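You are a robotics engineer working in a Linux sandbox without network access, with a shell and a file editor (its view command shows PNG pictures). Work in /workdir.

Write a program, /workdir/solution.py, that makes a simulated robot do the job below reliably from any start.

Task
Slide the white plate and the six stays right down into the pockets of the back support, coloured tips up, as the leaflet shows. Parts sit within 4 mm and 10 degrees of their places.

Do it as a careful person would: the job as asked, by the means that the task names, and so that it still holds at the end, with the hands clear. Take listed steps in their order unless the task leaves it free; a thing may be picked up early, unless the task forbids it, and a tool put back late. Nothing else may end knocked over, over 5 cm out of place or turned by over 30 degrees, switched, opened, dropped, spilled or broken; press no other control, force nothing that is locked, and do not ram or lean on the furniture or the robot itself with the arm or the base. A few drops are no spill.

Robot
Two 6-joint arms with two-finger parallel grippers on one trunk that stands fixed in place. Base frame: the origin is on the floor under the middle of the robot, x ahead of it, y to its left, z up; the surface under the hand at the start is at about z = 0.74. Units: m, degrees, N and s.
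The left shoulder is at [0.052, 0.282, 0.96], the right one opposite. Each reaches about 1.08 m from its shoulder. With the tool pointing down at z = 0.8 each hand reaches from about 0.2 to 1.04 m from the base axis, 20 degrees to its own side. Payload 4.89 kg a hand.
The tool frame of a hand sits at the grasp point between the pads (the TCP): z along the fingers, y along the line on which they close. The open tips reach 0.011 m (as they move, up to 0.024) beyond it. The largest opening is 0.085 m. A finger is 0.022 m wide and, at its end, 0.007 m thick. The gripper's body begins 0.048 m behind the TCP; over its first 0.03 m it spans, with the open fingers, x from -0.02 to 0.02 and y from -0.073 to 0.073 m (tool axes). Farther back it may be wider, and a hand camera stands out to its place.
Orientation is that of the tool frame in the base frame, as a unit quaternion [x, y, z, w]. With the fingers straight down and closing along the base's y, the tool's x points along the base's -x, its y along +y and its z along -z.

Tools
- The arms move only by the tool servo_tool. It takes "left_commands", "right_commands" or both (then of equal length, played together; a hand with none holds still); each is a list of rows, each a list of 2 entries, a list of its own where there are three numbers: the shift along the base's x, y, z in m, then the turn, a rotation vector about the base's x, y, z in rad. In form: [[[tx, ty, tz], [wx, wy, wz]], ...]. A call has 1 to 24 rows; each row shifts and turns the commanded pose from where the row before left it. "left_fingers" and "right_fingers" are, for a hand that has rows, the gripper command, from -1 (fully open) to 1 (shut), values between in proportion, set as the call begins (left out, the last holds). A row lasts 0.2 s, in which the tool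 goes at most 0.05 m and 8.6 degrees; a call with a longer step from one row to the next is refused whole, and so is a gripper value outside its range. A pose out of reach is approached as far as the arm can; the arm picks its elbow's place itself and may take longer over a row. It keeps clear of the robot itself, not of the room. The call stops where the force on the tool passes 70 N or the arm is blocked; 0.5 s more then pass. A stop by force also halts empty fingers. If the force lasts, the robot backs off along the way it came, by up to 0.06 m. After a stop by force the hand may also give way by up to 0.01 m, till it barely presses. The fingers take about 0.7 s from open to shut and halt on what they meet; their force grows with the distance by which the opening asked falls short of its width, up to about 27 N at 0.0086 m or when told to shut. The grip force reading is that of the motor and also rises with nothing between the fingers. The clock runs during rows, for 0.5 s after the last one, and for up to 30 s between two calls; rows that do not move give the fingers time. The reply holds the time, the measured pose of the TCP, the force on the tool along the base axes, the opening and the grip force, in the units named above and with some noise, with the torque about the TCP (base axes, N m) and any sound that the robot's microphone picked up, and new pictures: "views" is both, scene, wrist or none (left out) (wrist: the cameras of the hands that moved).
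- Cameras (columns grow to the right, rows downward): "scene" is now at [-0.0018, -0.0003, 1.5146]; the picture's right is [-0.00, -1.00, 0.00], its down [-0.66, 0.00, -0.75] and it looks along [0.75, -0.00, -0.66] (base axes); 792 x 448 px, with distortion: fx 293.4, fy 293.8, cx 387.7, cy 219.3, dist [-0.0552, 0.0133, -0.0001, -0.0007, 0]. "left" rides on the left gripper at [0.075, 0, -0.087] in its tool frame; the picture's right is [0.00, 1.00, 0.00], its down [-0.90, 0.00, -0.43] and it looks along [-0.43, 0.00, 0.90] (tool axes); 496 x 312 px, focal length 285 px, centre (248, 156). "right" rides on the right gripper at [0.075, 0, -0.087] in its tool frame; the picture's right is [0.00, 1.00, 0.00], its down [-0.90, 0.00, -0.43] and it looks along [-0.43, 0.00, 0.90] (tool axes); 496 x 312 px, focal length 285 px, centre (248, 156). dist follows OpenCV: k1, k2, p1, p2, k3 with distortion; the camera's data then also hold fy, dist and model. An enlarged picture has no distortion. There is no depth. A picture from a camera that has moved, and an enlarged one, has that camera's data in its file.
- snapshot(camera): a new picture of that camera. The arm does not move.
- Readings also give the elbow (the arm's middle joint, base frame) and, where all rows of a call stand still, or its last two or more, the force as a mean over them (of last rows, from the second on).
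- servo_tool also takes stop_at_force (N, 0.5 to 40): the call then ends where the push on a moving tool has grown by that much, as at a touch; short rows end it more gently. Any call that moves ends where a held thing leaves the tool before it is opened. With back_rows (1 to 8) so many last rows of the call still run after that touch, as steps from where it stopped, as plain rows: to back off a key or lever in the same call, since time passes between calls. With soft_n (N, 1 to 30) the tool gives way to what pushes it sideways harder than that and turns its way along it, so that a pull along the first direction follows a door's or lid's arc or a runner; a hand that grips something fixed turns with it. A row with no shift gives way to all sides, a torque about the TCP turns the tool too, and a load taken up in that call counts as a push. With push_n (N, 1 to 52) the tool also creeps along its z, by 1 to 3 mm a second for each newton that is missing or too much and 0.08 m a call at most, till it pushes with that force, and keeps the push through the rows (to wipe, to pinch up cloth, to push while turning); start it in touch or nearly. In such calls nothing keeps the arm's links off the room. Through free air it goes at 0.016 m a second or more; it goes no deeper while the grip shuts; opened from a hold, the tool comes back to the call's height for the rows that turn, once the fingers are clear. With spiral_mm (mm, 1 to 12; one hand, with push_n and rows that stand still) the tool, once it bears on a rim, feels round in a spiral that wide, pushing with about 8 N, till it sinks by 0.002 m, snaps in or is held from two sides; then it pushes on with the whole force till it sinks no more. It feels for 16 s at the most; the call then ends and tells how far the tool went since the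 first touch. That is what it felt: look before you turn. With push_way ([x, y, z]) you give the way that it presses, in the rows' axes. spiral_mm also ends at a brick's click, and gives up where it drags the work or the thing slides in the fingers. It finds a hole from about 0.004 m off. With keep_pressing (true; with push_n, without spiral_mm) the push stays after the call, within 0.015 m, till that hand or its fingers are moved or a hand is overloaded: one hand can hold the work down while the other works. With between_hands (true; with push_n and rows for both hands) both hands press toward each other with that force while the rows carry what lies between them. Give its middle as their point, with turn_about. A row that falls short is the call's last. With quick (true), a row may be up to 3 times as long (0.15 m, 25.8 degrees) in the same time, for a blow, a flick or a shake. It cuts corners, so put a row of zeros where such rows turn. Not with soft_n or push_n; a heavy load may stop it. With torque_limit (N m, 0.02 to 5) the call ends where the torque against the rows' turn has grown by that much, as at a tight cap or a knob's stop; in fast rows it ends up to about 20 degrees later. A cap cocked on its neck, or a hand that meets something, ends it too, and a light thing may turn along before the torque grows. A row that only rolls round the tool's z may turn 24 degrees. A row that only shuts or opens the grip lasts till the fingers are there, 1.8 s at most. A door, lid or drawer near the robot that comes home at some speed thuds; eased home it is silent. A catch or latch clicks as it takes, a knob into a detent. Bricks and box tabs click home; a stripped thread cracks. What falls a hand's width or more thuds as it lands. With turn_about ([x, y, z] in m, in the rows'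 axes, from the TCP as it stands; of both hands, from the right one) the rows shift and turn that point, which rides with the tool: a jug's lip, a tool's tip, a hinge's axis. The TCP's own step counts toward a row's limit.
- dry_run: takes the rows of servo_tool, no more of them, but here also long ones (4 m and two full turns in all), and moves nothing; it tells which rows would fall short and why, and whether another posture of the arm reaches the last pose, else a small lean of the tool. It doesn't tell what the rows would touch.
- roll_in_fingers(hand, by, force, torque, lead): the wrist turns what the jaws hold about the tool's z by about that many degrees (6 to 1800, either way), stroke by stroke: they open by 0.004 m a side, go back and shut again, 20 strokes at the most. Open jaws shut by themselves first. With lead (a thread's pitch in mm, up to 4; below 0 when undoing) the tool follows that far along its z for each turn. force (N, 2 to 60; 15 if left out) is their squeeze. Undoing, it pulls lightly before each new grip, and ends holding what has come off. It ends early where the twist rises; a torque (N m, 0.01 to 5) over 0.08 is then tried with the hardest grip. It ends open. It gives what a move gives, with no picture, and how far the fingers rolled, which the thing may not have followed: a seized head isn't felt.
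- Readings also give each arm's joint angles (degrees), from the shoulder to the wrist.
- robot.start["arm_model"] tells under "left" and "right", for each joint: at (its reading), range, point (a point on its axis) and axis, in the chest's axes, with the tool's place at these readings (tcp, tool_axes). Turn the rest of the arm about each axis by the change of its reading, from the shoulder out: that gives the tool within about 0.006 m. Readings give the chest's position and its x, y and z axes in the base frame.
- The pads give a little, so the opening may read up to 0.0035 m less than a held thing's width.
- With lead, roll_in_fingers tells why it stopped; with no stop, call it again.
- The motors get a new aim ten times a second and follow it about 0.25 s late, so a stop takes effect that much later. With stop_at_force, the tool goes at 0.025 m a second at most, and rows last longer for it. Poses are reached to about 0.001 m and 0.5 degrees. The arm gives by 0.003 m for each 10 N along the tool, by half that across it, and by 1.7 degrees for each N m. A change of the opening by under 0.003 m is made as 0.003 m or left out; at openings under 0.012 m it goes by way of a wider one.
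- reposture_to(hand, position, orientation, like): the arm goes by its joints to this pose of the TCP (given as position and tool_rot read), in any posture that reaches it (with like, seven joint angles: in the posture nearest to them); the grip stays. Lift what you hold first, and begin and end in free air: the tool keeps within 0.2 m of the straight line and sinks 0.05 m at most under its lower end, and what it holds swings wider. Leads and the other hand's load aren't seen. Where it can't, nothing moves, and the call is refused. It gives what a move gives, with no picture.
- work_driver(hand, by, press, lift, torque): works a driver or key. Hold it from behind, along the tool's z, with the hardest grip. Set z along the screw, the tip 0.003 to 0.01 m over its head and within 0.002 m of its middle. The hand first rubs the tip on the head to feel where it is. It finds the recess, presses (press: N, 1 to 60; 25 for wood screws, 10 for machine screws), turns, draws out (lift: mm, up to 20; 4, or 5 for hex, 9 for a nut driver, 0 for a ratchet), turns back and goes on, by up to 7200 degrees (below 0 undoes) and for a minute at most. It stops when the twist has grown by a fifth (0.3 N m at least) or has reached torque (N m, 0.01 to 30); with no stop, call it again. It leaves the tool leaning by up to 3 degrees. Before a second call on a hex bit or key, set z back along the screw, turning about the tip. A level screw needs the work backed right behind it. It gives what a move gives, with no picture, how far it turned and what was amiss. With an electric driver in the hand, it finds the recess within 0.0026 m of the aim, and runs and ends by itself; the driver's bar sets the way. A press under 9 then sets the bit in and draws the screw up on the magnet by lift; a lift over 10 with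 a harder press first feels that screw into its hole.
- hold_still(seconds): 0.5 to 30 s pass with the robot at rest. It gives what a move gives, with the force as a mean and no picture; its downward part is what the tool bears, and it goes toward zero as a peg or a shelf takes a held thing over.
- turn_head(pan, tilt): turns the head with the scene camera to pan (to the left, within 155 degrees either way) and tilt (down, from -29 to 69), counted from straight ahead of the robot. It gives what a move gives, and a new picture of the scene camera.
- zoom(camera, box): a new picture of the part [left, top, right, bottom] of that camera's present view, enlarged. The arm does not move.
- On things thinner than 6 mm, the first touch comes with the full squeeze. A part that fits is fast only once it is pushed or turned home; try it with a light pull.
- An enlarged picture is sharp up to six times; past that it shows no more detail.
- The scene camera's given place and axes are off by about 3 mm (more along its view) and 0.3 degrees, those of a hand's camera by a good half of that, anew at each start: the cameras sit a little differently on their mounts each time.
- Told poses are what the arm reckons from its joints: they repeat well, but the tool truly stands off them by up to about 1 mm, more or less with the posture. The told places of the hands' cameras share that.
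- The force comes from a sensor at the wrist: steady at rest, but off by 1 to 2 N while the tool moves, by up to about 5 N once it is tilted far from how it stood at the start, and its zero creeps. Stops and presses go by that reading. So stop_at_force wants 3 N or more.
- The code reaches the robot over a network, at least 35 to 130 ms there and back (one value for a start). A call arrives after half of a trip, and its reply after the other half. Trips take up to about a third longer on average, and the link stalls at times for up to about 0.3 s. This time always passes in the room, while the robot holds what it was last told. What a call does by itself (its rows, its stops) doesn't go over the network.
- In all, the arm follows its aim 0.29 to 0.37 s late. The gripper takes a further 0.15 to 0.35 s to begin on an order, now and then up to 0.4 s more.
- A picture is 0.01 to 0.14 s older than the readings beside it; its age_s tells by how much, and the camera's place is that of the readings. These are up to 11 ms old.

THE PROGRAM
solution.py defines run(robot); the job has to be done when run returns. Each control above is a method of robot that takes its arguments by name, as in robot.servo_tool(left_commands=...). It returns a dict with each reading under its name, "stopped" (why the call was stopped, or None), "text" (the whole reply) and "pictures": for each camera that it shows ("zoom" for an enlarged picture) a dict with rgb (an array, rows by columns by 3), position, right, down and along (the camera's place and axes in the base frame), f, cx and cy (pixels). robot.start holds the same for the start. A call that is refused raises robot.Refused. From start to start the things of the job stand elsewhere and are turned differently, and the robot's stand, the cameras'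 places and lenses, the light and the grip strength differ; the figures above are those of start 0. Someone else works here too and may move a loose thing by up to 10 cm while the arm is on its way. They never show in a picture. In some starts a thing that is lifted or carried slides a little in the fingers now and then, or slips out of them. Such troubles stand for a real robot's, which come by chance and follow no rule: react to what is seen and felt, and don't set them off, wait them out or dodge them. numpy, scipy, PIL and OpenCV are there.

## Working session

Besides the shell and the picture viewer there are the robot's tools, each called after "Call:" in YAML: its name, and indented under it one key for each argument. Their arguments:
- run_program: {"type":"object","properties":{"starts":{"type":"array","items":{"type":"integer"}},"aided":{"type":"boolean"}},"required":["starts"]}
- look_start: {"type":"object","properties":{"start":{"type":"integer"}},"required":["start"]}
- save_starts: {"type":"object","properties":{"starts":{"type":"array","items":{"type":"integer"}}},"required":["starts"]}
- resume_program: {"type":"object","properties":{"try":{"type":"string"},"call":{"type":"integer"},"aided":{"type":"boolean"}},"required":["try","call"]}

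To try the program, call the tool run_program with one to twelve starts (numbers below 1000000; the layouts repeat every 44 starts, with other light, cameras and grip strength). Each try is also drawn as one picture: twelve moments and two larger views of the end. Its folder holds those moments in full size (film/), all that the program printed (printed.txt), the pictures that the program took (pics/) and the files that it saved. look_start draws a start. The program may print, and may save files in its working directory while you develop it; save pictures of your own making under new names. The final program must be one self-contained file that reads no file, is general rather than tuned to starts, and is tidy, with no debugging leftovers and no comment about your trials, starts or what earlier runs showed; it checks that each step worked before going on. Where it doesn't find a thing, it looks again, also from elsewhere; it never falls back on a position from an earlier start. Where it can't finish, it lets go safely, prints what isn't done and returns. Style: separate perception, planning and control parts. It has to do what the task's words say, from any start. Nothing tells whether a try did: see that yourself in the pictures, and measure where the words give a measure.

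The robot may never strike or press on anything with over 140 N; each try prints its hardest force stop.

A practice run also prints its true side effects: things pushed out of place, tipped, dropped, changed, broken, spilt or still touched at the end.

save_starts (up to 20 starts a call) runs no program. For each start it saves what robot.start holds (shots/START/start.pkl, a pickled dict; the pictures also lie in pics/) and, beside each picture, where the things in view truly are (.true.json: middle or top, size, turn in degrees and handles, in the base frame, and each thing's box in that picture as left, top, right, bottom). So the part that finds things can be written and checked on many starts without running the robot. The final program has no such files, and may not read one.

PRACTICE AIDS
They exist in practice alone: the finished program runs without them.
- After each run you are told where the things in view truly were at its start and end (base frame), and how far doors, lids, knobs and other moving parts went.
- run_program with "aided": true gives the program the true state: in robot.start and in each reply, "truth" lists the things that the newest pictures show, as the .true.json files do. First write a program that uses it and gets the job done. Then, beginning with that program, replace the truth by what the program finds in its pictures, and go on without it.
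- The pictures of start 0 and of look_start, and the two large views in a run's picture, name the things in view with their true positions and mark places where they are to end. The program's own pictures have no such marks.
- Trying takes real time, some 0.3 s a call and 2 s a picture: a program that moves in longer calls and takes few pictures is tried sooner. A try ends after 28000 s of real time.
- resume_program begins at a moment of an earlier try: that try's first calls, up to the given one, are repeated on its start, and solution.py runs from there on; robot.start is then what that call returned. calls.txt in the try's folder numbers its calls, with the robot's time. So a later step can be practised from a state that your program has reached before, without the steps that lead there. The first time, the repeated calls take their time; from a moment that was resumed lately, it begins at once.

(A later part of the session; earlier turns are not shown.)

```bash
cd /workdir && cat src/p0_head.py src/dbg.py src/p0b_model.py src/p1_core.py
```

```text
"""Slides the plate and the six stays into the pockets of the back support."""
from dataclasses import dataclass
from itertools import product
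from operator import itemgetter
from typing import NamedTuple

import cv2
import numpy as np
from scipy.ndimage import gaussian_filter1d
from scipy.spatial.transform import Rotation

MM = 0.001
DEG = np.pi / 180
X, Y, UP = np.eye(3)
RANDOM = np.random.default_rng(0)


def unit(vectors):
    return vectors / np.maximum(np.linalg.norm(vectors, axis=-1, keepdims=True), 1e-12)


def turn(vector):
    return Rotation.from_rotvec(vector).as_matrix()


class Pose(NamedTuple):
    """A frame: its origin, and its axes as the columns of a matrix."""
    at: np.ndarray
    axes: np.ndarray

    @staticmethod
    def level(at, yaw=0.0):
        return Pose(np.array(at, float), turn(yaw * UP))

    @property
    def yaw(self):
        return np.arctan2(-self.axes[0, 1], self.axes[1, 1])

    def apply(self, points):
        return np.asarray(points) @ self.axes.T + self.at

    def __matmul__(self, other):
        return Pose(self.apply(other.at), self.axes @ other.axes)

    def inverse(self):
        return Pose(-self.at @ self.axes, self.axes.T)

    def shifted(self, shift):
        return Pose(self.at + shift, self.axes)

    def nudged(self, changes):
        """Shifted along and turned about its own axes."""
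        return self @ Pose(np.array(changes[:3], float), turn(changes[3:6]))


ORIGIN = Pose.level([0, 0, 0])


def turn_between(first, last):
    """The rotation vector, in the base frame, from one pose to another."""
    return Rotation.from_matrix(last.axes @ first.axes.T).as_rotvec()


np.set_printoptions(precision=3, suppress=True, linewidth=200)
CALLS = [0]


def log(*words):
    with open("log.txt", "a") as f:
        print(CALLS[0], *[round(float(w), 4) if isinstance(w, (float, np.floating)) else np.round(w, 2) if isinstance(w, np.ndarray) and np.abs(w).max() > 1.5 else w for w in words], file=f)


class Counted:
    def __init__(self, robot):
        self._robot = robot

    def __getattr__(self, name):
        value = getattr(self._robot, name)
        if name in ("start", "Refused"):
            return value

        def call(**kw):
            CALLS[0] += 1
            reply = value(**kw)
            for line in reply.get("text", "").splitlines():
                if any(w in line.lower() for w in ("sound", "heard", "thud", "short", "slid", "slip")):
                    log("TEXT", line[:200])
            return reply
        return call


# ======================================================================================
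# The things of the job
#
# A part's frame sits on the top of its cap, a pocket's in the middle of its mouth, the
# support's in its middle pocket. In each, z runs up the length and y across the width.
# ======================================================================================

TABLE_Z = 0.74
TABLE_MIDDLE = np.array([0.78, 0.04, TABLE_Z + 0.1])    # where to begin looking
MOUTH_Z = TABLE_Z + 0.211       # the middle pocket's mouth
FORM_Z = TABLE_Z + 0.168        # the flat top of the oval form that wears the belt
FORM_CENTRE = np.array([0.106, 0, 0])
FORM_RADII = np.array([0.103, 0.145])
RACK_Z = TABLE_Z + 0.045
FOOT_Z = TABLE_Z + 0.008        # the lower end of a part that stands in its rack
RACK_HALF_WIDTH = 0.04
SLOT_LEAN = 2 * DEG             # a part rests against one side of its slot
CAP_HEIGHT = 0.02
CAP_HALF_THICKNESS = 0.004
BLADE_HALF_THICKNESS = 0.002
SEATED_HEIGHT = 0.021           # from the mouth to the top of a part that is right down


@dataclass(frozen=True)
class Kind:
    name: str
    colour: str
    length: float
    half_width: float           # of the cap; the blade is a millimetre less
    mouth: tuple                # x, y, z (mm) and yaw (degrees) of its left pocket on the support

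    @property
    def tip(self):
        return -self.length * UP

    @property
    def cap(self):
        return -CAP_HEIGHT / 2 * UP

    @property
    def half_size(self):
        return np.array([CAP_HALF_THICKNESS, self.half_width, self.length / 2])


PLATE = Kind("white plate", "white", 0.202, 0.025, (0, 0, 0, 0))
RED = Kind("red stay", "red", 0.188, 0.009, (7.06, 53.12, -9.9, -15.3))
YELLOW = Kind("yellow stay", "yellow", 0.162, 0.009, (21.58, 89.42, -25.8, -28.4))
GREEN = Kind("green stay", "green", 0.135, 0.009, (45.83, 121.97, -41.6, -45.65))

SIGN = {"left": 1, "right": -1}
OTHER = {"left": "right", "right": "left"}
RACK_HALF_LENGTH = {"left": 0.112, "right": 0.086}
SLOTS = {"left": {YELLOW: -0.078, RED: -0.026, GREEN: 0.026, PLATE: 0.078},
         "right": {GREEN: -0.052, YELLOW: 0.0, RED: 0.052}}


def distance_to_form(support, points, margin=0.0):
    """About how far the points are above the form, or more than `margin` beside it; below 0 inside."""
    flat = (support.inverse().apply(points) - FORM_CENTRE)[..., :2] / (FORM_RADII + margin)
    beside = (np.linalg.norm(flat, axis=-1) - 1) / np.linalg.norm(unit(flat + 1e-9) / FORM_RADII, axis=-1)
    return np.maximum(beside, points[..., 2] - FORM_Z)


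def is_upright(part):
    return abs(part.axes[2, 2]) > np.cos(40 * DEG)


class Step(NamedTuple):
    """One part: it comes from this side's rack and goes into this side's pocket."""
    kind: Kind
    side: str

    def __str__(self):
        return self.kind.name if self.kind is PLATE else f"{self.side} {self.kind.name}"

    @property
    def earlier(self):
        return STEPS[:STEPS.index(self)]

    @property
    def later(self):
        return STEPS[STEPS.index(self) + 1:]

    def mouth(self, support):
        x, y, z, yaw = self.kind.mouth
        sign = SIGN[self.side]
        return support @ Pose.level(np.array([x, sign * y, z]) * MM, sign * yaw * DEG)

    def seated(self, support):
        return self.mouth(support).shifted(SEATED_HEIGHT * UP)

    def in_rack(self, rack):
        foot = Pose(np.array([SLOTS[self.side][self.kind], 0, FOOT_Z - RACK_Z]), turn(-SLOT_LEAN * Y))
        return rack @ foot @ Pose.level(-self.kind.tip)


# The leaflet's order: the plate, then the pairs of stays from the middle outward.
STEPS = [Step(PLATE, "left")] + [Step(kind, side) for kind in (RED, YELLOW, GREEN) for side in SIGN]


# ======================================================================================
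# Perception: cameras and edge fitting
# ======================================================================================

class View:
    """A picture together with the camera that took it, which sits `offset` ahead of its told place."""

    def __init__(self, picture, offset=0.0):
        self.rgb = np.asarray(picture["rgb"], np.float32)
        self.height, self.width = self.rgb.shape[:2]
        axes = np.array([picture["right"], picture["down"], picture["along"]], float)
        self.axes = Rotation.from_matrix(axes).as_matrix()
        self.told = Pose(np.array(picture["position"], float), self.axes.T)
        self.origin = self.told.at + offset * self.axes[2]
        self.focal = np.array([picture["f"], picture.get("fy", picture["f"])], float)
        self.centre = np.array([picture["cx"], picture["cy"]], float)
        self.radial = np.array(picture.get("dist", [0, 0]), float)[:2]

    def depth(self, points):
        return (points - self.origin) @ self.axes[2]

    def project(self, points):
        local = (np.asarray(points) - self.origin) @ self.axes.T
        flat = local[..., :2] / np.maximum(local[..., 2:], 1e-3)
        return flat * self._stretch(flat) * self.focal + self.centre

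    def ray(self, pixels):
        seen = (np.asarray(pixels, float) - self.centre) / self.focal
        flat = seen
        for _ in range(5):
            flat = seen / self._stretch(flat)
        return unit(np.concatenate([flat, np.ones_like(flat[..., :1])], -1) @ self.axes)

    def on_level(self, pixels, z):
        """Where the rays through the pixels meet the level plane at height z."""
        rays = self.ray(pixels)
        return self.origin + rays * (z - self.origin[2]) / np.minimum(rays[..., 2:], -1e-3)

    def holds(self, pixels, margin=1.0):
        return np.all((pixels > margin) & (pixels < [self.width - margin, self.height - margin]), -1)

    def sample(self, pixels, image=None):
        """Values of the picture (or of an image of its size) at an array of pixel places."""
        image = self.rgb if image is None else image
        flat = np.asarray(pixels, np.float32).reshape(-1, 2) - 0.5
        grid = np.resize(flat, (len(flat) // 1024 + 1, 1024, 2))
        values = cv2.remap(image, grid, None, cv2.INTER_LINEAR, borderMode=cv2.BORDER_REPLICATE)
        return values.reshape((-1,) + image.shape[2:])[:len(flat)].reshape(pixels.shape[:-1] + image.shape[2:])

    def _stretch(self, flat):
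        r2 = np.minimum((flat ** 2).sum(-1, keepdims=True), 4.0)
        return 1 + self.radial[0] * r2 + self.radial[1] * r2 ** 2


class Edges(NamedTuple):
    """Short straight pieces of a model's edges."""
    middle: np.ndarray
    half: np.ndarray      # from the middle to one end
    toward: np.ndarray    # across the edge, to the side where `mix` grows
    mix: np.ndarray       # weights of red, green and blue; zeros: any change of colour

    def placed(self, pose):
        return Edges(pose.apply(self.middle), self.half @ pose.axes.T, self.toward @ pose.axes.T, self.mix)

    def widened(self, margin):
        return self._replace(middle=self.middle - margin * self.toward)

    def only(self, keep):
        return Edges(*(field[keep] for field in self))

    @staticmethod
    def of(rows):
        return Edges(*(np.array(column, float) for column in zip(*rows)))

    @staticmethod
    def join(groups):
        return Edges(*(np.concatenate(fields, axis=-2) for fields in zip(*groups)))


def edge_frames(view, edges):
    """Middles, half lengths and unit normals of the edges in the picture."""
    middle = view.project(edges.middle)
    half = (view.project(edges.middle + edges.half) - view.project(edges.middle - edges.half)) / 2
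    normal = unit(half[:, ::-1] * [-1, 1])
    side = ((view.project(edges.middle + MM * edges.toward) - middle) * normal).sum(1)
    return middle, half, normal * np.where(side < 0, -1, 1)[:, None]


def edge_response(view, edges, offsets):
    """How sharply the colour changes at the given pixel offsets across each edge."""
    middle, half, normal = edge_frames(view, edges)
    along = np.linspace(-1, 1, 11)
    pixels = (middle[:, None, None] + offsets[None, :, None, None] * normal[:, None, None]
              + along[None, None, :, None] * half[:, None, None])
    step = offsets[1] - offsets[0]
    slope = gaussian_filter1d(view.sample(pixels).mean(2), 1 / step, axis=1, order=1, mode="nearest") / step
    signed = np.einsum("nsc,nc->ns", slope, edges.mix)
    response = np.where(edges.mix.any(1)[:, None], signed, np.linalg.norm(slope, axis=2) / np.sqrt(3))
    return response * view.holds(pixels).all(2), middle, normal


def find_edges(view, edges, reach):
    """Looks across each edge, `reach` metres either way; gives its pixel, normal and a found flag."""
    reach_px = np.maximum(reach * view.focal[0] / view.depth(edges.middle), 1.5)
    count = int(2 * (reach_px.max() + 4))
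    offsets = np.arange(-count, count + 1) / 2
    response, middle, normal = edge_response(view, edges, offsets)
    before, here, after = response[:, :-2], response[:, 1:-1], response[:, 2:]
    distance = np.abs(offsets[1:-1]) / reach_px[:, None]
    peaks = (here > before) & (here >= after) & (here > 1.0) & (distance < 1) & (before != 0) & (after != 0)
    merit = np.where(peaks, np.sqrt(np.abs(here)) * np.exp(-distance ** 2), 0)
    best = np.arange(len(merit)), merit.argmax(1)
    bend = np.minimum(before[best] - 2 * here[best] + after[best], -1e-6)
    offset = offsets[1:-1][best[1]] + 0.25 * np.clip((before[best] - after[best]) / bend, -1, 1)
    return middle + offset[:, None] * normal, normal, peaks.any(1)


def fit_edges(views, model, spread, reaches):
    """Fits model(changes, view) -> Edges to the views, with `spread` as each change's prior.

    Gives the changes and, for each view, which edges lie on an edge of the picture."""
    spread = np.asarray(spread, float)
    changes = np.zeros(len(spread))
    for reach in reaches:
        seen = [find_edges(view, model(changes, view), reach) for view in views]
        found = np.concatenate([flags for _, _, flags in seen])
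        size = np.concatenate([view.depth(model(changes, view).middle) / view.focal[0] for view in views])
        noise = np.hypot(0.3 * size, 0.06 * MM)

        def misfit(trial):
            return size * np.concatenate([((view.project(model(trial, view).middle) - pixel) * normal).sum(1)
                                          for view, (pixel, normal, _) in zip(views, seen)])

        base = misfit(changes)
        slopes = np.array([misfit(changes + 0.01 * step) - base for step in np.diag(spread)]).T / 0.01
        move = np.zeros(len(spread))
        for scale in np.geomspace(reach / 2, reach / 8, 6):
            weight = found / noise ** 2 / (1 + ((base + slopes @ move) / np.maximum(scale, 2 * noise)) ** 2) ** 2
            normal_matrix = slopes.T @ (slopes * weight[:, None]) + np.eye(len(spread))
            move = np.linalg.solve(normal_matrix, -slopes.T @ (weight * base) - changes / spread)
        changes = changes + move * spread
    agree = found & (np.abs(misfit(changes)) < np.maximum(4 * noise, 0.5 * MM))
    return changes, np.split(agree, np.cumsum([len(flags) for _, _, flags in seen])[:-1])


def edge_merit(change, mix):
    """From -1 to 1, how well the changes of colour across edges suit them."""
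    response = np.where(mix.any(-1), (change * mix).sum(-1), np.linalg.norm(change, axis=-1) / np.sqrt(3))
    return response / (np.abs(response) + 15)


def best_placement(view, edges, pose, grid, blur):
    """Of the pose nudged by each row of the grid, the one whose edges show best in the picture."""
    grid = np.asarray(grid, float)
    shown = edges.placed(pose)
    blur_px = max(0.7, blur * view.focal[0] / np.median(view.depth(shown.middle)))
    image = cv2.GaussianBlur(view.rgb, (0, 0), blur_px)
    across = 1.3 * blur_px * edge_frames(view, shown)[2]
    scores = []
    for rows in np.array_split(grid, len(grid) // 4000 + 1):
        turns = Rotation.from_rotvec(rows[:, 3:]).as_matrix()
        pixels = view.project(pose.apply(edges.middle @ turns.transpose(0, 2, 1) + rows[:, None, :3]))
        change = view.sample(pixels + across, image) - view.sample(pixels - across, image)
        scores.append((edge_merit(change, edges.mix) * view.holds(pixels)).mean(1))
    return pose.nudged(grid[np.concatenate(scores).argmax()])


def pose_grid(x=(0, 1), y=(0, 1), z=(0, 1), roll=(0, 1), pitch=(0, 1), yaw=(0, 1)):
    """All combinations of nudges; each is given as (range either way, step)."""
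    axes = [np.linspace(-span, span, 2 * round(span / step) + 1) for span, step in (x, y, z, roll, pitch, yaw)]
    return np.stack(np.meshgrid(*axes), -1).reshape(-1, 6)
```

```bash
cd /workdir && cat src/p2_find.py src/p2_lost.py
```

```text
# ======================================================================================
# Perception: the support, the racks and the parts
# ======================================================================================

QUARTERS = np.array([-0.75, -0.25, 0.25, 0.75])
ANY_CHANGE, BRIGHTER, BLUER = (0, 0, 0), (0, 0, 1), (-1, 0, 1)
CAP_MIX = {"white": ANY_CHANGE, "red": (1, -1, 0), "yellow": (0.2, 0.8, -1), "green": (-1, 1, 0)}
HUES = {"red": (-14, 13, 0.45), "yellow": (42, 62, 0.55), "green": (105, 170, 0.3),
        "wood": (20, 41, 0.2), "blue": (205, 255, 0.38)}     # hue from, hue to, least saturation


def colour_masks(view):
    """Masks of the named colours, judged against the picture's own white."""
    smooth = cv2.GaussianBlur(view.rgb, (0, 0), 0.8)
    pixels = smooth.reshape(-1, 3)[::7]
    pale = pixels.min(1)
    white = np.median(pixels[pale >= np.percentile(pale, 75)], axis=0)
    hue, saturation, value = cv2.split(cv2.cvtColor((smooth / white).astype(np.float32), cv2.COLOR_RGB2HSV))
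    hue = (hue + 60) % 360 - 60
    return {name: ((hue > low) & (hue < high) & (saturation > least) & (value > 0.07)).astype(np.float32)
            for name, (low, high, least) in HUES.items()}


def blobs(view, mask, z):
    """The mask's patches as (place at height z, area in square metres, pixel)."""
    _, _, stats, centres = cv2.connectedComponentsWithStats(mask.astype(np.uint8))
    places = view.on_level(centres[1:] + 0.5, z)
    areas = stats[1:, cv2.CC_STAT_AREA] * (view.depth(places) / view.focal[0]) ** 2
    return [(place, area, pixel + 0.5) for place, area, pixel in zip(places, areas, centres[1:])
            if 0.2 < place[0] < 1.25 and abs(place[1]) < 0.8]


def rounded_outline(eye, centre, half, radius, axis, places, half_length, mix, sides=(-1, 1)):
    """Pieces of the outline edges along one axis of a rounded box, as seen from an eye or a stack of eyes."""
    along = np.eye(3)[axis]
    middle = point = centre + np.repeat(places, np.shape(sides)[-1])[:, None] * along
    side = np.tile(sides, len(places))[..., None]
    for _ in range(2):
        outward = side * unit(np.cross(along, point - eye[..., None, :]))
        point = middle + np.sign(outward) * (np.array(half) - radius) + radius * outward
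    return Edges(*np.broadcast_arrays(point, half_length * along, -outward, np.array(mix, float)))


def cap_edges(kind, eye, sides=True):
    half, mix = (CAP_HALF_THICKNESS, kind.half_width, CAP_HEIGHT / 2), CAP_MIX[kind.colour]
    span = kind.half_width - 3 * MM
    groups = [rounded_outline(eye, kind.cap, half, 3 * MM, 1, span * QUARTERS, span / 4, mix)]
    if sides:
        groups.append(rounded_outline(eye, kind.cap, half, 3 * MM, 2, np.array([-4.5, 0, 4.5]) * MM, 2 * MM, mix))
    return Edges.join(groups)


def ridge_edges(kind):
    """Where an upright cap's shaded near face rounds off into its lit top."""
    span = kind.half_width - 3 * MM
    return Edges.of([((-3.7 * MM, y, -1.8 * MM), span / 4 * Y, UP, (0.3, 0.4, 0.3)) for y in span * QUARTERS])


def blade_edges(kind, eye, depths, mix=ANY_CHANGE):
    """The blade's two long edges, at these distances below the part's top."""
    half = (BLADE_HALF_THICKNESS, kind.half_width - MM, kind.length / 2)
    return rounded_outline(eye, kind.tip / 2, half, 0.7 * MM, 2, kind.length / 2 - np.asarray(depths), 2 * MM, mix)


def tip_edges(kind, eye, mix):
    half = (BLADE_HALF_THICKNESS, kind.half_width - MM, kind.length / 2)
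    span = kind.half_width - 4.5 * MM
    return rounded_outline(eye, kind.tip / 2, half, 0.7 * MM, 1, span * QUARTERS, span / 4, mix, -np.sign(eye[..., :1]))


def mouth_edges(kind, filled):
    """A pocket's black binding and, unless a part fills it, the rim of its opening."""
    inner, rim, rows = kind.half_width - 0.17 * MM, -0.23 * MM, []
    for side in (-1, 1):
        for y in side * np.arange(4.2 * MM, inner - 3 * MM, 8 * MM):
            rows += [((-4.72 * MM, y, 0), 3 * MM * Y, X, BLUER), ((-5.15 * MM, y, -7.06 * MM), 3 * MM * Y, -UP, BLUER)]
            if not filled:
                rows += [((way * 2.83 * MM, y, rim), 3 * MM * Y, way * X, BRIGHTER) for way in (-1, 1)]
        for x in (-1.2 * MM, 1.2 * MM):
            rows.append(((x, side * (inner + 2.84 * MM), rim), 1.2 * MM * X, -side * Y, BRIGHTER))
            if not filled:
                rows.append(((x, side * inner, rim), 1.2 * MM * X, side * Y, BRIGHTER))
    return Edges.of(rows)


def support_edges(support, eye, filled, held=None):
    """The edges of the pockets that face the eye, less those behind a held (kind, pose)."""
    local, here = support.inverse().apply(eye), ORIGIN
    facing = [step for step in STEPS if unit(step.mouth(here).inverse().apply(local))[0] < -0.08]
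    edges = Edges.join([mouth_edges(step.kind, step in filled).placed(step.mouth(here)) for step in facing])
    if held is None:
        return edges
    kind, to_part = held[0], held[1].inverse()
    start, points = to_part.apply(eye), (to_part @ support).apply(edges.middle)
    crossing = start + (points - start) * ((start[0] + BLADE_HALF_THICKNESS) / (start[0] - points[:, :1]))
    hidden = (np.abs(crossing[:, 1]) < kind.half_width + 0.2 * MM) & (crossing[:, 2] > -kind.length - 2 * MM)
    return edges.only(~hidden)


def base_plate_edges():
    """The near part of the dark base plate's outline and the white label, for a first search."""
    top, darker = TABLE_Z + 0.012 - MOUTH_Z, (-1, 0, 0)
    rows = []
    for side in (-1, 1):
        rows += [((0.012, side * y, top - 0.012), 0.01 * Y, X, darker) for y in np.linspace(0.06, 0.155, 6)]
        rows += [((x, side * 0.165, top), 0.005 * X, -side * Y, darker) for x in np.linspace(0.02, 0.09, 6)]
        rows += [((-0.005, y, -0.1385 + side * 0.006), 0.004 * Y, -side * UP, (1, 0, 0)) for y in (-0.012, 0, 0.012)]
        rows += [((-0.005, side * 0.02, z), 0.002 * UP, -side * Y, (1, 0, 0)) for z in (-0.141, -0.136)]
    return Edges.of(rows)


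def spot_support(view):
    """A rough pose of the support from its blue belt and its base plate, or None."""
    belt = cv2.morphologyEx(colour_masks(view)["blue"], cv2.MORPH_CLOSE, np.ones((7, 7)))
    patches = [(area, place) for place, area, _ in blobs(view, belt, MOUTH_Z - 0.09)
               if 0.01 < area < 0.06 and place[0] < 1.0 and abs(place[1]) < 0.45]
    if not patches:
        return None
    place = max(patches, key=lambda patch: patch[0])[1]
    guess = Pose.level([place[0] - 0.015, place[1], MOUTH_Z])
    grid = pose_grid(x=(0.04, 0.004), y=(0.04, 0.004), yaw=(30 * DEG, 1.5 * DEG))
    return best_placement(view, base_plate_edges(), guess, grid, 3 * MM)


def measure_support(view, guess, filled, search):
    """The support's pose from its pockets, looked for `search` metres around the guess, or None."""
    edges = support_edges(guess, view.origin, filled)
    grid = pose_grid(x=(search, 1.2 * MM), y=(search, 1.2 * MM), z=(4 * MM, 4 * MM), yaw=(2.1 * DEG, 0.7 * DEG))
    guess = best_placement(view, edges, guess, grid, 0.9 * MM)
    spread = [3 * MM, 3 * MM, 3 * MM, 0.05 * DEG, 0.05 * DEG, 1 * DEG]
    changes, (agree,) = fit_edges([view], lambda trial, _: edges.placed(guess.nudged(trial)), spread,
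                                  [1.6 * MM, 1.0 * MM, 0.6 * MM, 0.6 * MM])
    log("support", changes[:3] / MM, changes[3:] / DEG, agree.sum(), len(agree))
    return Pose.level(guess.nudged(changes).at, guess.nudged(changes).yaw) if agree.mean() > 0.65 else None


def find_rack(view, side, standing, support):
    """The pose of this side's rack, from the caps that stand in it and its wood, or None."""
    masks = colour_masks(view)
    stays = [step for step in standing if step.side == side and step.kind is not PLATE]
    here = Pose.level([0, 0, RACK_Z])
    caps = [step.in_rack(here).apply(step.kind.cap) for step in stays]
    length, width = RACK_HALF_LENGTH[side] - 4 * MM, RACK_HALF_WIDTH - 4 * MM
    rim = [(x, y) for x in np.linspace(-length, length, 9) for y in (-width, width)]
    rim += [(x, y) for x in (-length, length) for y in (-width / 2, width / 2)]
    block = np.array([(x, y, z) for x, y in rim for z in (RACK_Z, TABLE_Z + 0.012)])
    wood = cv2.GaussianBlur(masks["wood"], (0, 0), 1.0)
    yaws = np.arange(-180, 180, 1.5) * DEG
    turns = Rotation.from_rotvec(yaws[:, None] * UP).as_matrix()
    seen = [[place for place, area, _ in blobs(view, masks[step.kind.colour], cap[2])
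             if 0.7e-4 < area < 8e-4 and SIGN[side] * (place[1] - support.at[1]) > 0]
            for step, cap in zip(stays, caps)]
    best, best_score = None, 0.0
    for cap, places in zip(caps, seen):
        for place in places:
            origins = place - turns @ cap
            pixels = view.project(block @ turns.transpose(0, 2, 1) + origins[:, None])
            cover = (view.sample(pixels, wood) * view.holds(pixels)).mean(1)
            score = cover + 0.03 * np.cos(yaws)
            for other, others in zip(caps, seen):
                if others:
                    miss = np.linalg.norm((turns @ other + origins)[:, None] - np.array(others), axis=2).min(1)
                    score += 0.2 * np.exp(-(miss / 0.008) ** 2)
            pick = np.argmax(score * (cover > 0.55))
            if cover[pick] > 0.55 and score[pick] > best_score:
                best, best_score = Pose.level(origins[pick] + RACK_Z * UP, yaws[pick]), score[pick]
    log("rack", side, best_score, None if best is None else (best.at, best.yaw / DEG))
    return best


def has_colour(view, kind, part):
    """Whether the cap of the part at this pose shows the colour of its kind."""
    patch = np.array([kind.cap + [0, y, z] for y in (-0.004, 0, 0.004) for z in (-0.003, 0.003)])
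    red, green, blue = np.median(view.sample(view.project(part.apply(patch))), axis=0)
    return {"white": min(red, green, blue) > 0.62 * max(red, green, blue) > 30,
            "red": red > 1.6 * max(green, blue),
            "yellow": min(red, green) > 1.8 * blue and green > 0.66 * red,
            "green": green > 1.15 * red and green > 1.1 * blue}[kind.colour]


def at_height(view, pose, z):
    """The pose slid along its line of sight to a known height, which is surer than its seen size."""
    return Pose(view.on_level(view.project(pose.at), z), pose.axes)


def measure_cap(view, kind, guess, search):
    """The pose of a part from a close view of its cap and the top of its blade, or None."""
    eye = guess.inverse().apply(view.origin)
    edges = Edges.join([cap_edges(kind, eye), blade_edges(kind, eye, CAP_HEIGHT + np.linspace(0.008, 0.06, 6))])
    grid = pose_grid(x=(search, MM), y=(search, MM), yaw=(4 * DEG, 4 * DEG))
    marks = Edges.join([edges, ridge_edges(kind)]) if is_upright(guess) else edges
    guess = best_placement(view, marks, guess, grid, 0.7 * MM)
    spread = [4 * MM, 3 * MM, 4 * MM, 0.4 * DEG, 0.3 * DEG, 4 * DEG]
    changes, (agree,) = fit_edges([view], lambda trial, _: edges.placed(guess.nudged(trial)), spread,
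                                  [1.5 * MM, 1.0 * MM, 0.6 * MM])
    part = guess.nudged(changes)
    log("upright", part.at, Rotation.from_matrix(part.axes).as_euler("xyz", degrees=True), agree.mean(), has_colour(view, kind, part))
    return part if agree.mean() > 0.55 and has_colour(view, kind, part) else None


def measure_held(views, kind, guess, search):
    """The pose of the part in the fingers from close views of its tip, its cap and all of it, or None.

    It may have slid along its length or swung between the pads since the guess was made."""
    centre = Pose.level(kind.cap)

    def outline(pose):
        eye = pose.inverse().apply(views[0].origin)
        depths = kind.length - 0.006 - (kind.length - 0.055) * np.linspace(0, 1, 12) ** 1.7
        cap = cap_edges(kind, eye, sides=False)
        if kind is PLATE:       # white against any background: only the seam with the blade is sure
            cap = cap.only(cap.middle[:, 2] < kind.cap[2])
        groups = tip_edges(kind, eye, (1, 0, 0)), cap, blade_edges(kind, eye, depths)
        return [edges.placed(centre.inverse()) for edges in groups]

    middle = guess @ centre
    if search:
        tip, cap, blade = outline(guess)
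        grid = pose_grid(y=(2 * MM, MM), z=(16 * MM, MM), roll=(DEG, DEG / 3), pitch=(search, DEG / 4))
        middle = best_placement(views[-1], Edges.join([tip, tip, tip, cap, blade]), middle, grid, 0.6 * MM)
    tip, cap, blade = outline(middle @ centre.inverse())
    spread = [0.05 * MM, 2 * MM, 3 * MM, 1 * DEG, 1.5 * DEG, 1 * DEG, 0.3 * MM]
    changes, agree = fit_edges(
        views, lambda trial, _: Edges.join([tip, cap, blade.widened(trial[6])]).placed(middle.nudged(trial)),
        spread, [2.5 * MM, 1.5 * MM, 0.8 * MM, 0.5 * MM])
    tips, caps = len(tip.middle), len(cap.middle)
    shares = agree[0][:tips].mean(), agree[1][tips:tips + caps].mean(), agree[2][tips + caps:].mean()
    log("held", changes[:3] / MM, changes[3:6] / DEG, changes[6] / MM, np.array(shares))
    seen = min(shares[0], shares[2]) >= 0.5 and (kind is PLATE or shares[1] >= 0.5)
    return middle.nudged(changes) @ centre.inverse() if seen else None


def measure_mouth(view, support, filled, held, search):
    """The support's pose, shifted on its level to suit a close view of the pocket under a held part, or None."""
    edges = support_edges(support, view.origin, filled, held)
    edges = edges.only(view.holds(view.project(support.apply(edges.middle)), 25))
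    grid = pose_grid(x=(search, 0.4 * MM), y=(search, 0.4 * MM))
    support = best_placement(view, edges, support, grid, 0.35 * MM)
    spread = [2 * MM, 2 * MM, 0.05 * MM, 0.02 * DEG, 0.02 * DEG, 0.2 * DEG]
    changes, (agree,) = fit_edges([view], lambda trial, _: edges.placed(support.nudged(trial)), spread,
                                  [0.8 * MM, 0.5 * MM])
    log("mouth", changes[:3] / MM, changes[3:] / DEG, agree.sum(), len(agree))
    return support.nudged(changes) if agree.sum() >= max(6, 0.5 * len(agree)) else None


# ======================================================================================
# Perception: a part that has slipped out of the fingers
#
# Pictures from before and after the fall tell roughly where it lies; close views from
# above then give its pose. A crowd is a Pose of stacked arrays, with frames in mid-part.
# ======================================================================================

class Changes:
    """What differs between two sets of pictures that were taken from nearly the same places."""

    def __init__(self, before, after, support):
        self.views, self.masks, self.support = after, [], support
        near = np.ones((2, 2), np.uint8)
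        for old, new in zip(before, after):
            pixels = np.stack(np.meshgrid(np.arange(new.width), np.arange(new.height)), -1) + 0.5
            was = cv2.GaussianBlur(old.sample(old.project(new.on_level(pixels, TABLE_Z))), (0, 0), 0.8)
            now = cv2.GaussianBlur(new.rgb, (0, 0), 0.8)
            now *= np.median((was + 1) / (now + 1), axis=(0, 1))
            excess = np.maximum(now - cv2.dilate(was, near), cv2.erode(was, near) - now).max(2)
            self.masks.append(cv2.GaussianBlur(np.clip(excess / 8 - 0.8, 0, 1), (0, 0), 1.5))

    def at(self, points):
        """From 0 to 1, how surely something has come or gone at these points; one view may be blocked."""
        pixels = [view.project(points) for view in self.views]
        values = [view.sample(at, mask) * view.holds(at) for view, mask, at in zip(self.views, self.masks, pixels)]
        return np.sort(np.stack(values, -1)) @ [0.3, 0.5, 0.2] * (distance_to_form(self.support, points) > -6 * MM)

    def explain(self, kind, part):
        """Wipes out the changes that a part at this pose accounts for."""
        corners = kind.tip / 2 + np.array(list(product((-1, 1), repeat=3))) * (kind.half_size + 5 * MM)
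        for view, mask in zip(self.views, self.masks):
            cv2.fillConvexPoly(mask, cv2.convexHull(view.project(part.apply(corners)).astype(np.int32)), 0)


def crowd_points(crowd, points):
    return points @ crowd.axes.transpose(0, 2, 1) + crowd.at[:, None]


def scattered(crowd, spread, count):
    """The crowd, filled up to `count` with copies shifted along and turned about their own axes."""
    picks = np.resize(np.arange(len(crowd.at)), count)
    noise = RANDOM.normal(size=(count, 6)) * RANDOM.uniform(size=(count, 1)) * spread
    noise[:len(crowd.at)] = 0
    axes = crowd.axes[picks]
    return Pose(crowd.at[picks] + (axes @ noise[:, :3, None])[..., 0], axes @ turn(noise[:, 3:]))


def fittest(crowd, scores, count):
    picks = np.argsort(-scores)[:count]
    return Pose(crowd.at[picks], crowd.axes[picks])


def member(kind, crowd, index):
    return Pose(crowd.at[index], crowd.axes[index]) @ Pose.level(-kind.tip / 2)


def sinking(kind, crowd):
    """How far each part of the crowd reaches below the table's top; below 0 if it is off the table."""
    return TABLE_Z - crowd.at[:, 2] + np.abs(crowd.axes[:, 2]) @ (kind.half_size - 2 * MM)


def spot_lost(changes, kind):
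    """A rough pose of a part that would account for the changes, either end up, or None."""
    grid = np.mgrid[0.3:1.1:0.006, -0.62:0.62:0.006, TABLE_Z + 0.004:MOUTH_Z + 0.03:0.008].reshape(3, -1).T
    values = changes.at(grid)
    likely = grid[values > 0.6 * values.max()]
    if len(likely) < 2:
        return None
    body = np.array([(0, y, z) for y in (-0.8, 0, 0.8) for z in np.linspace(-0.95, 0.95, 12)]) * kind.half_size

    def score(crowd):
        sunk = sinking(kind, crowd)
        return changes.at(crowd_points(crowd, body)).mean(1) - np.maximum(30 * sunk, -sunk)

    ends = RANDOM.choice(likely, (2, 8000))
    along = unit(ends[0] - ends[1] + MM * RANDOM.normal(size=ends[0].shape))
    across = unit(np.cross(along, UP + RANDOM.normal(size=along.shape) / 2))
    crowd = Pose(ends.mean(0), np.stack([np.cross(across, along), across, along], -1))
    for scale in np.geomspace(1, 0.15, 8):
        spread = scale * np.array([10 * MM, 10 * MM, 25 * MM, 10 * DEG, 10 * DEG, 60 * DEG])
        crowd = scattered(fittest(crowd, score(crowd), 60), spread, 1500)
    scores = score(crowd)
    log("spot", scores.max(), crowd.at[scores.argmax()], crowd.axes[scores.argmax()][:, 2], len(likely))
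    return member(kind, crowd, scores.argmax()) if scores.max() > 0.12 else None


def part_edges(kind, eye):
    """A whole part's outline, in its own frame."""
    mix = BRIGHTER if kind is PLATE else ANY_CHANGE
    depths = np.linspace(CAP_HEIGHT + 0.008, kind.length - 0.008, 10)
    return Edges.join([cap_edges(kind, eye), tip_edges(kind, eye, mix), blade_edges(kind, eye, depths, mix)])


def outline_scores(views, kind, crowd, blur):
    """From 0 to 1, how well the outline of each part of the crowd shows in the views."""
    total = 0.0
    for view in views:
        edges = part_edges(kind, ((view.origin - crowd.at)[:, None] @ crowd.axes)[:, 0] + kind.tip / 2)
        image = cv2.GaussianBlur(view.rgb, (0, 0), max(0.7, blur * view.focal[0] / np.median(view.depth(crowd.at))))
        inner, outer = (view.project(crowd_points(crowd, edges.middle - kind.tip / 2 + way * blur * edges.toward))
                        for way in (1.3, -1.3))
        total += (edge_merit(view.sample(inner, image) - view.sample(outer, image), edges.mix) * view.holds(inner)).mean(1)
    return total / len(views) - 30 * np.maximum(sinking(kind, crowd), 0)


def best_outline(views, kind, crowd):
    """Breeds the crowd toward the outline in the views; gives the best one's score and pose."""
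    for blur in np.geomspace(3.5 * MM, 0.6 * MM, 10):
        crowd = fittest(crowd, outline_scores(views, kind, crowd, blur), 50)
        crowd = scattered(crowd, blur * np.array([1.5, 1.5, 2, 15, 15, 250]), 1000)
    scores = outline_scores(views, kind, crowd, blur)
    return scores.max(), member(kind, crowd, scores.argmax())


def measure_loose(views, kind, rough):
    """The pose of a part near a rough one, with its cap at either end, or None."""
    results = []
    for half_turns in (0, 1):
        middle = rough @ Pose(kind.tip / 2, turn(half_turns * np.pi * X))
        spread = [10 * MM, 10 * MM, 15 * MM, 6 * DEG, 6 * DEG, 90 * DEG]
        results.append(best_outline(views, kind, scattered(Pose(middle.at[None], middle.axes[None]), spread, 5000)))
    cap = max(results, key=itemgetter(0))[1].apply(kind.cap)
    axes = Rotation.from_quat(RANDOM.normal(size=(12000, 4))).as_matrix()       # any direction from that cap
    results.append(best_outline(views, kind, Pose(cap + axes @ (kind.tip / 2 - kind.cap), axes)))
    score, part = max(results, key=itemgetter(0))
    coloured = [has_colour(view, kind, part) for view in views]
    log("loose", np.array([r[0] for r in results]), part.at, part.axes[:, 2], part.axes[:, 1], np.array(coloured) * 1)
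    return part if score > 0.47 and any(coloured) else None


def likely_places(changes, kind):
    """Rough poses at which to look for a lost part, the plainest change first."""
    for _ in range(4):
        rough = spot_lost(changes, kind)
        if rough is None:
            return
        yield rough
        changes.explain(kind, rough)
```

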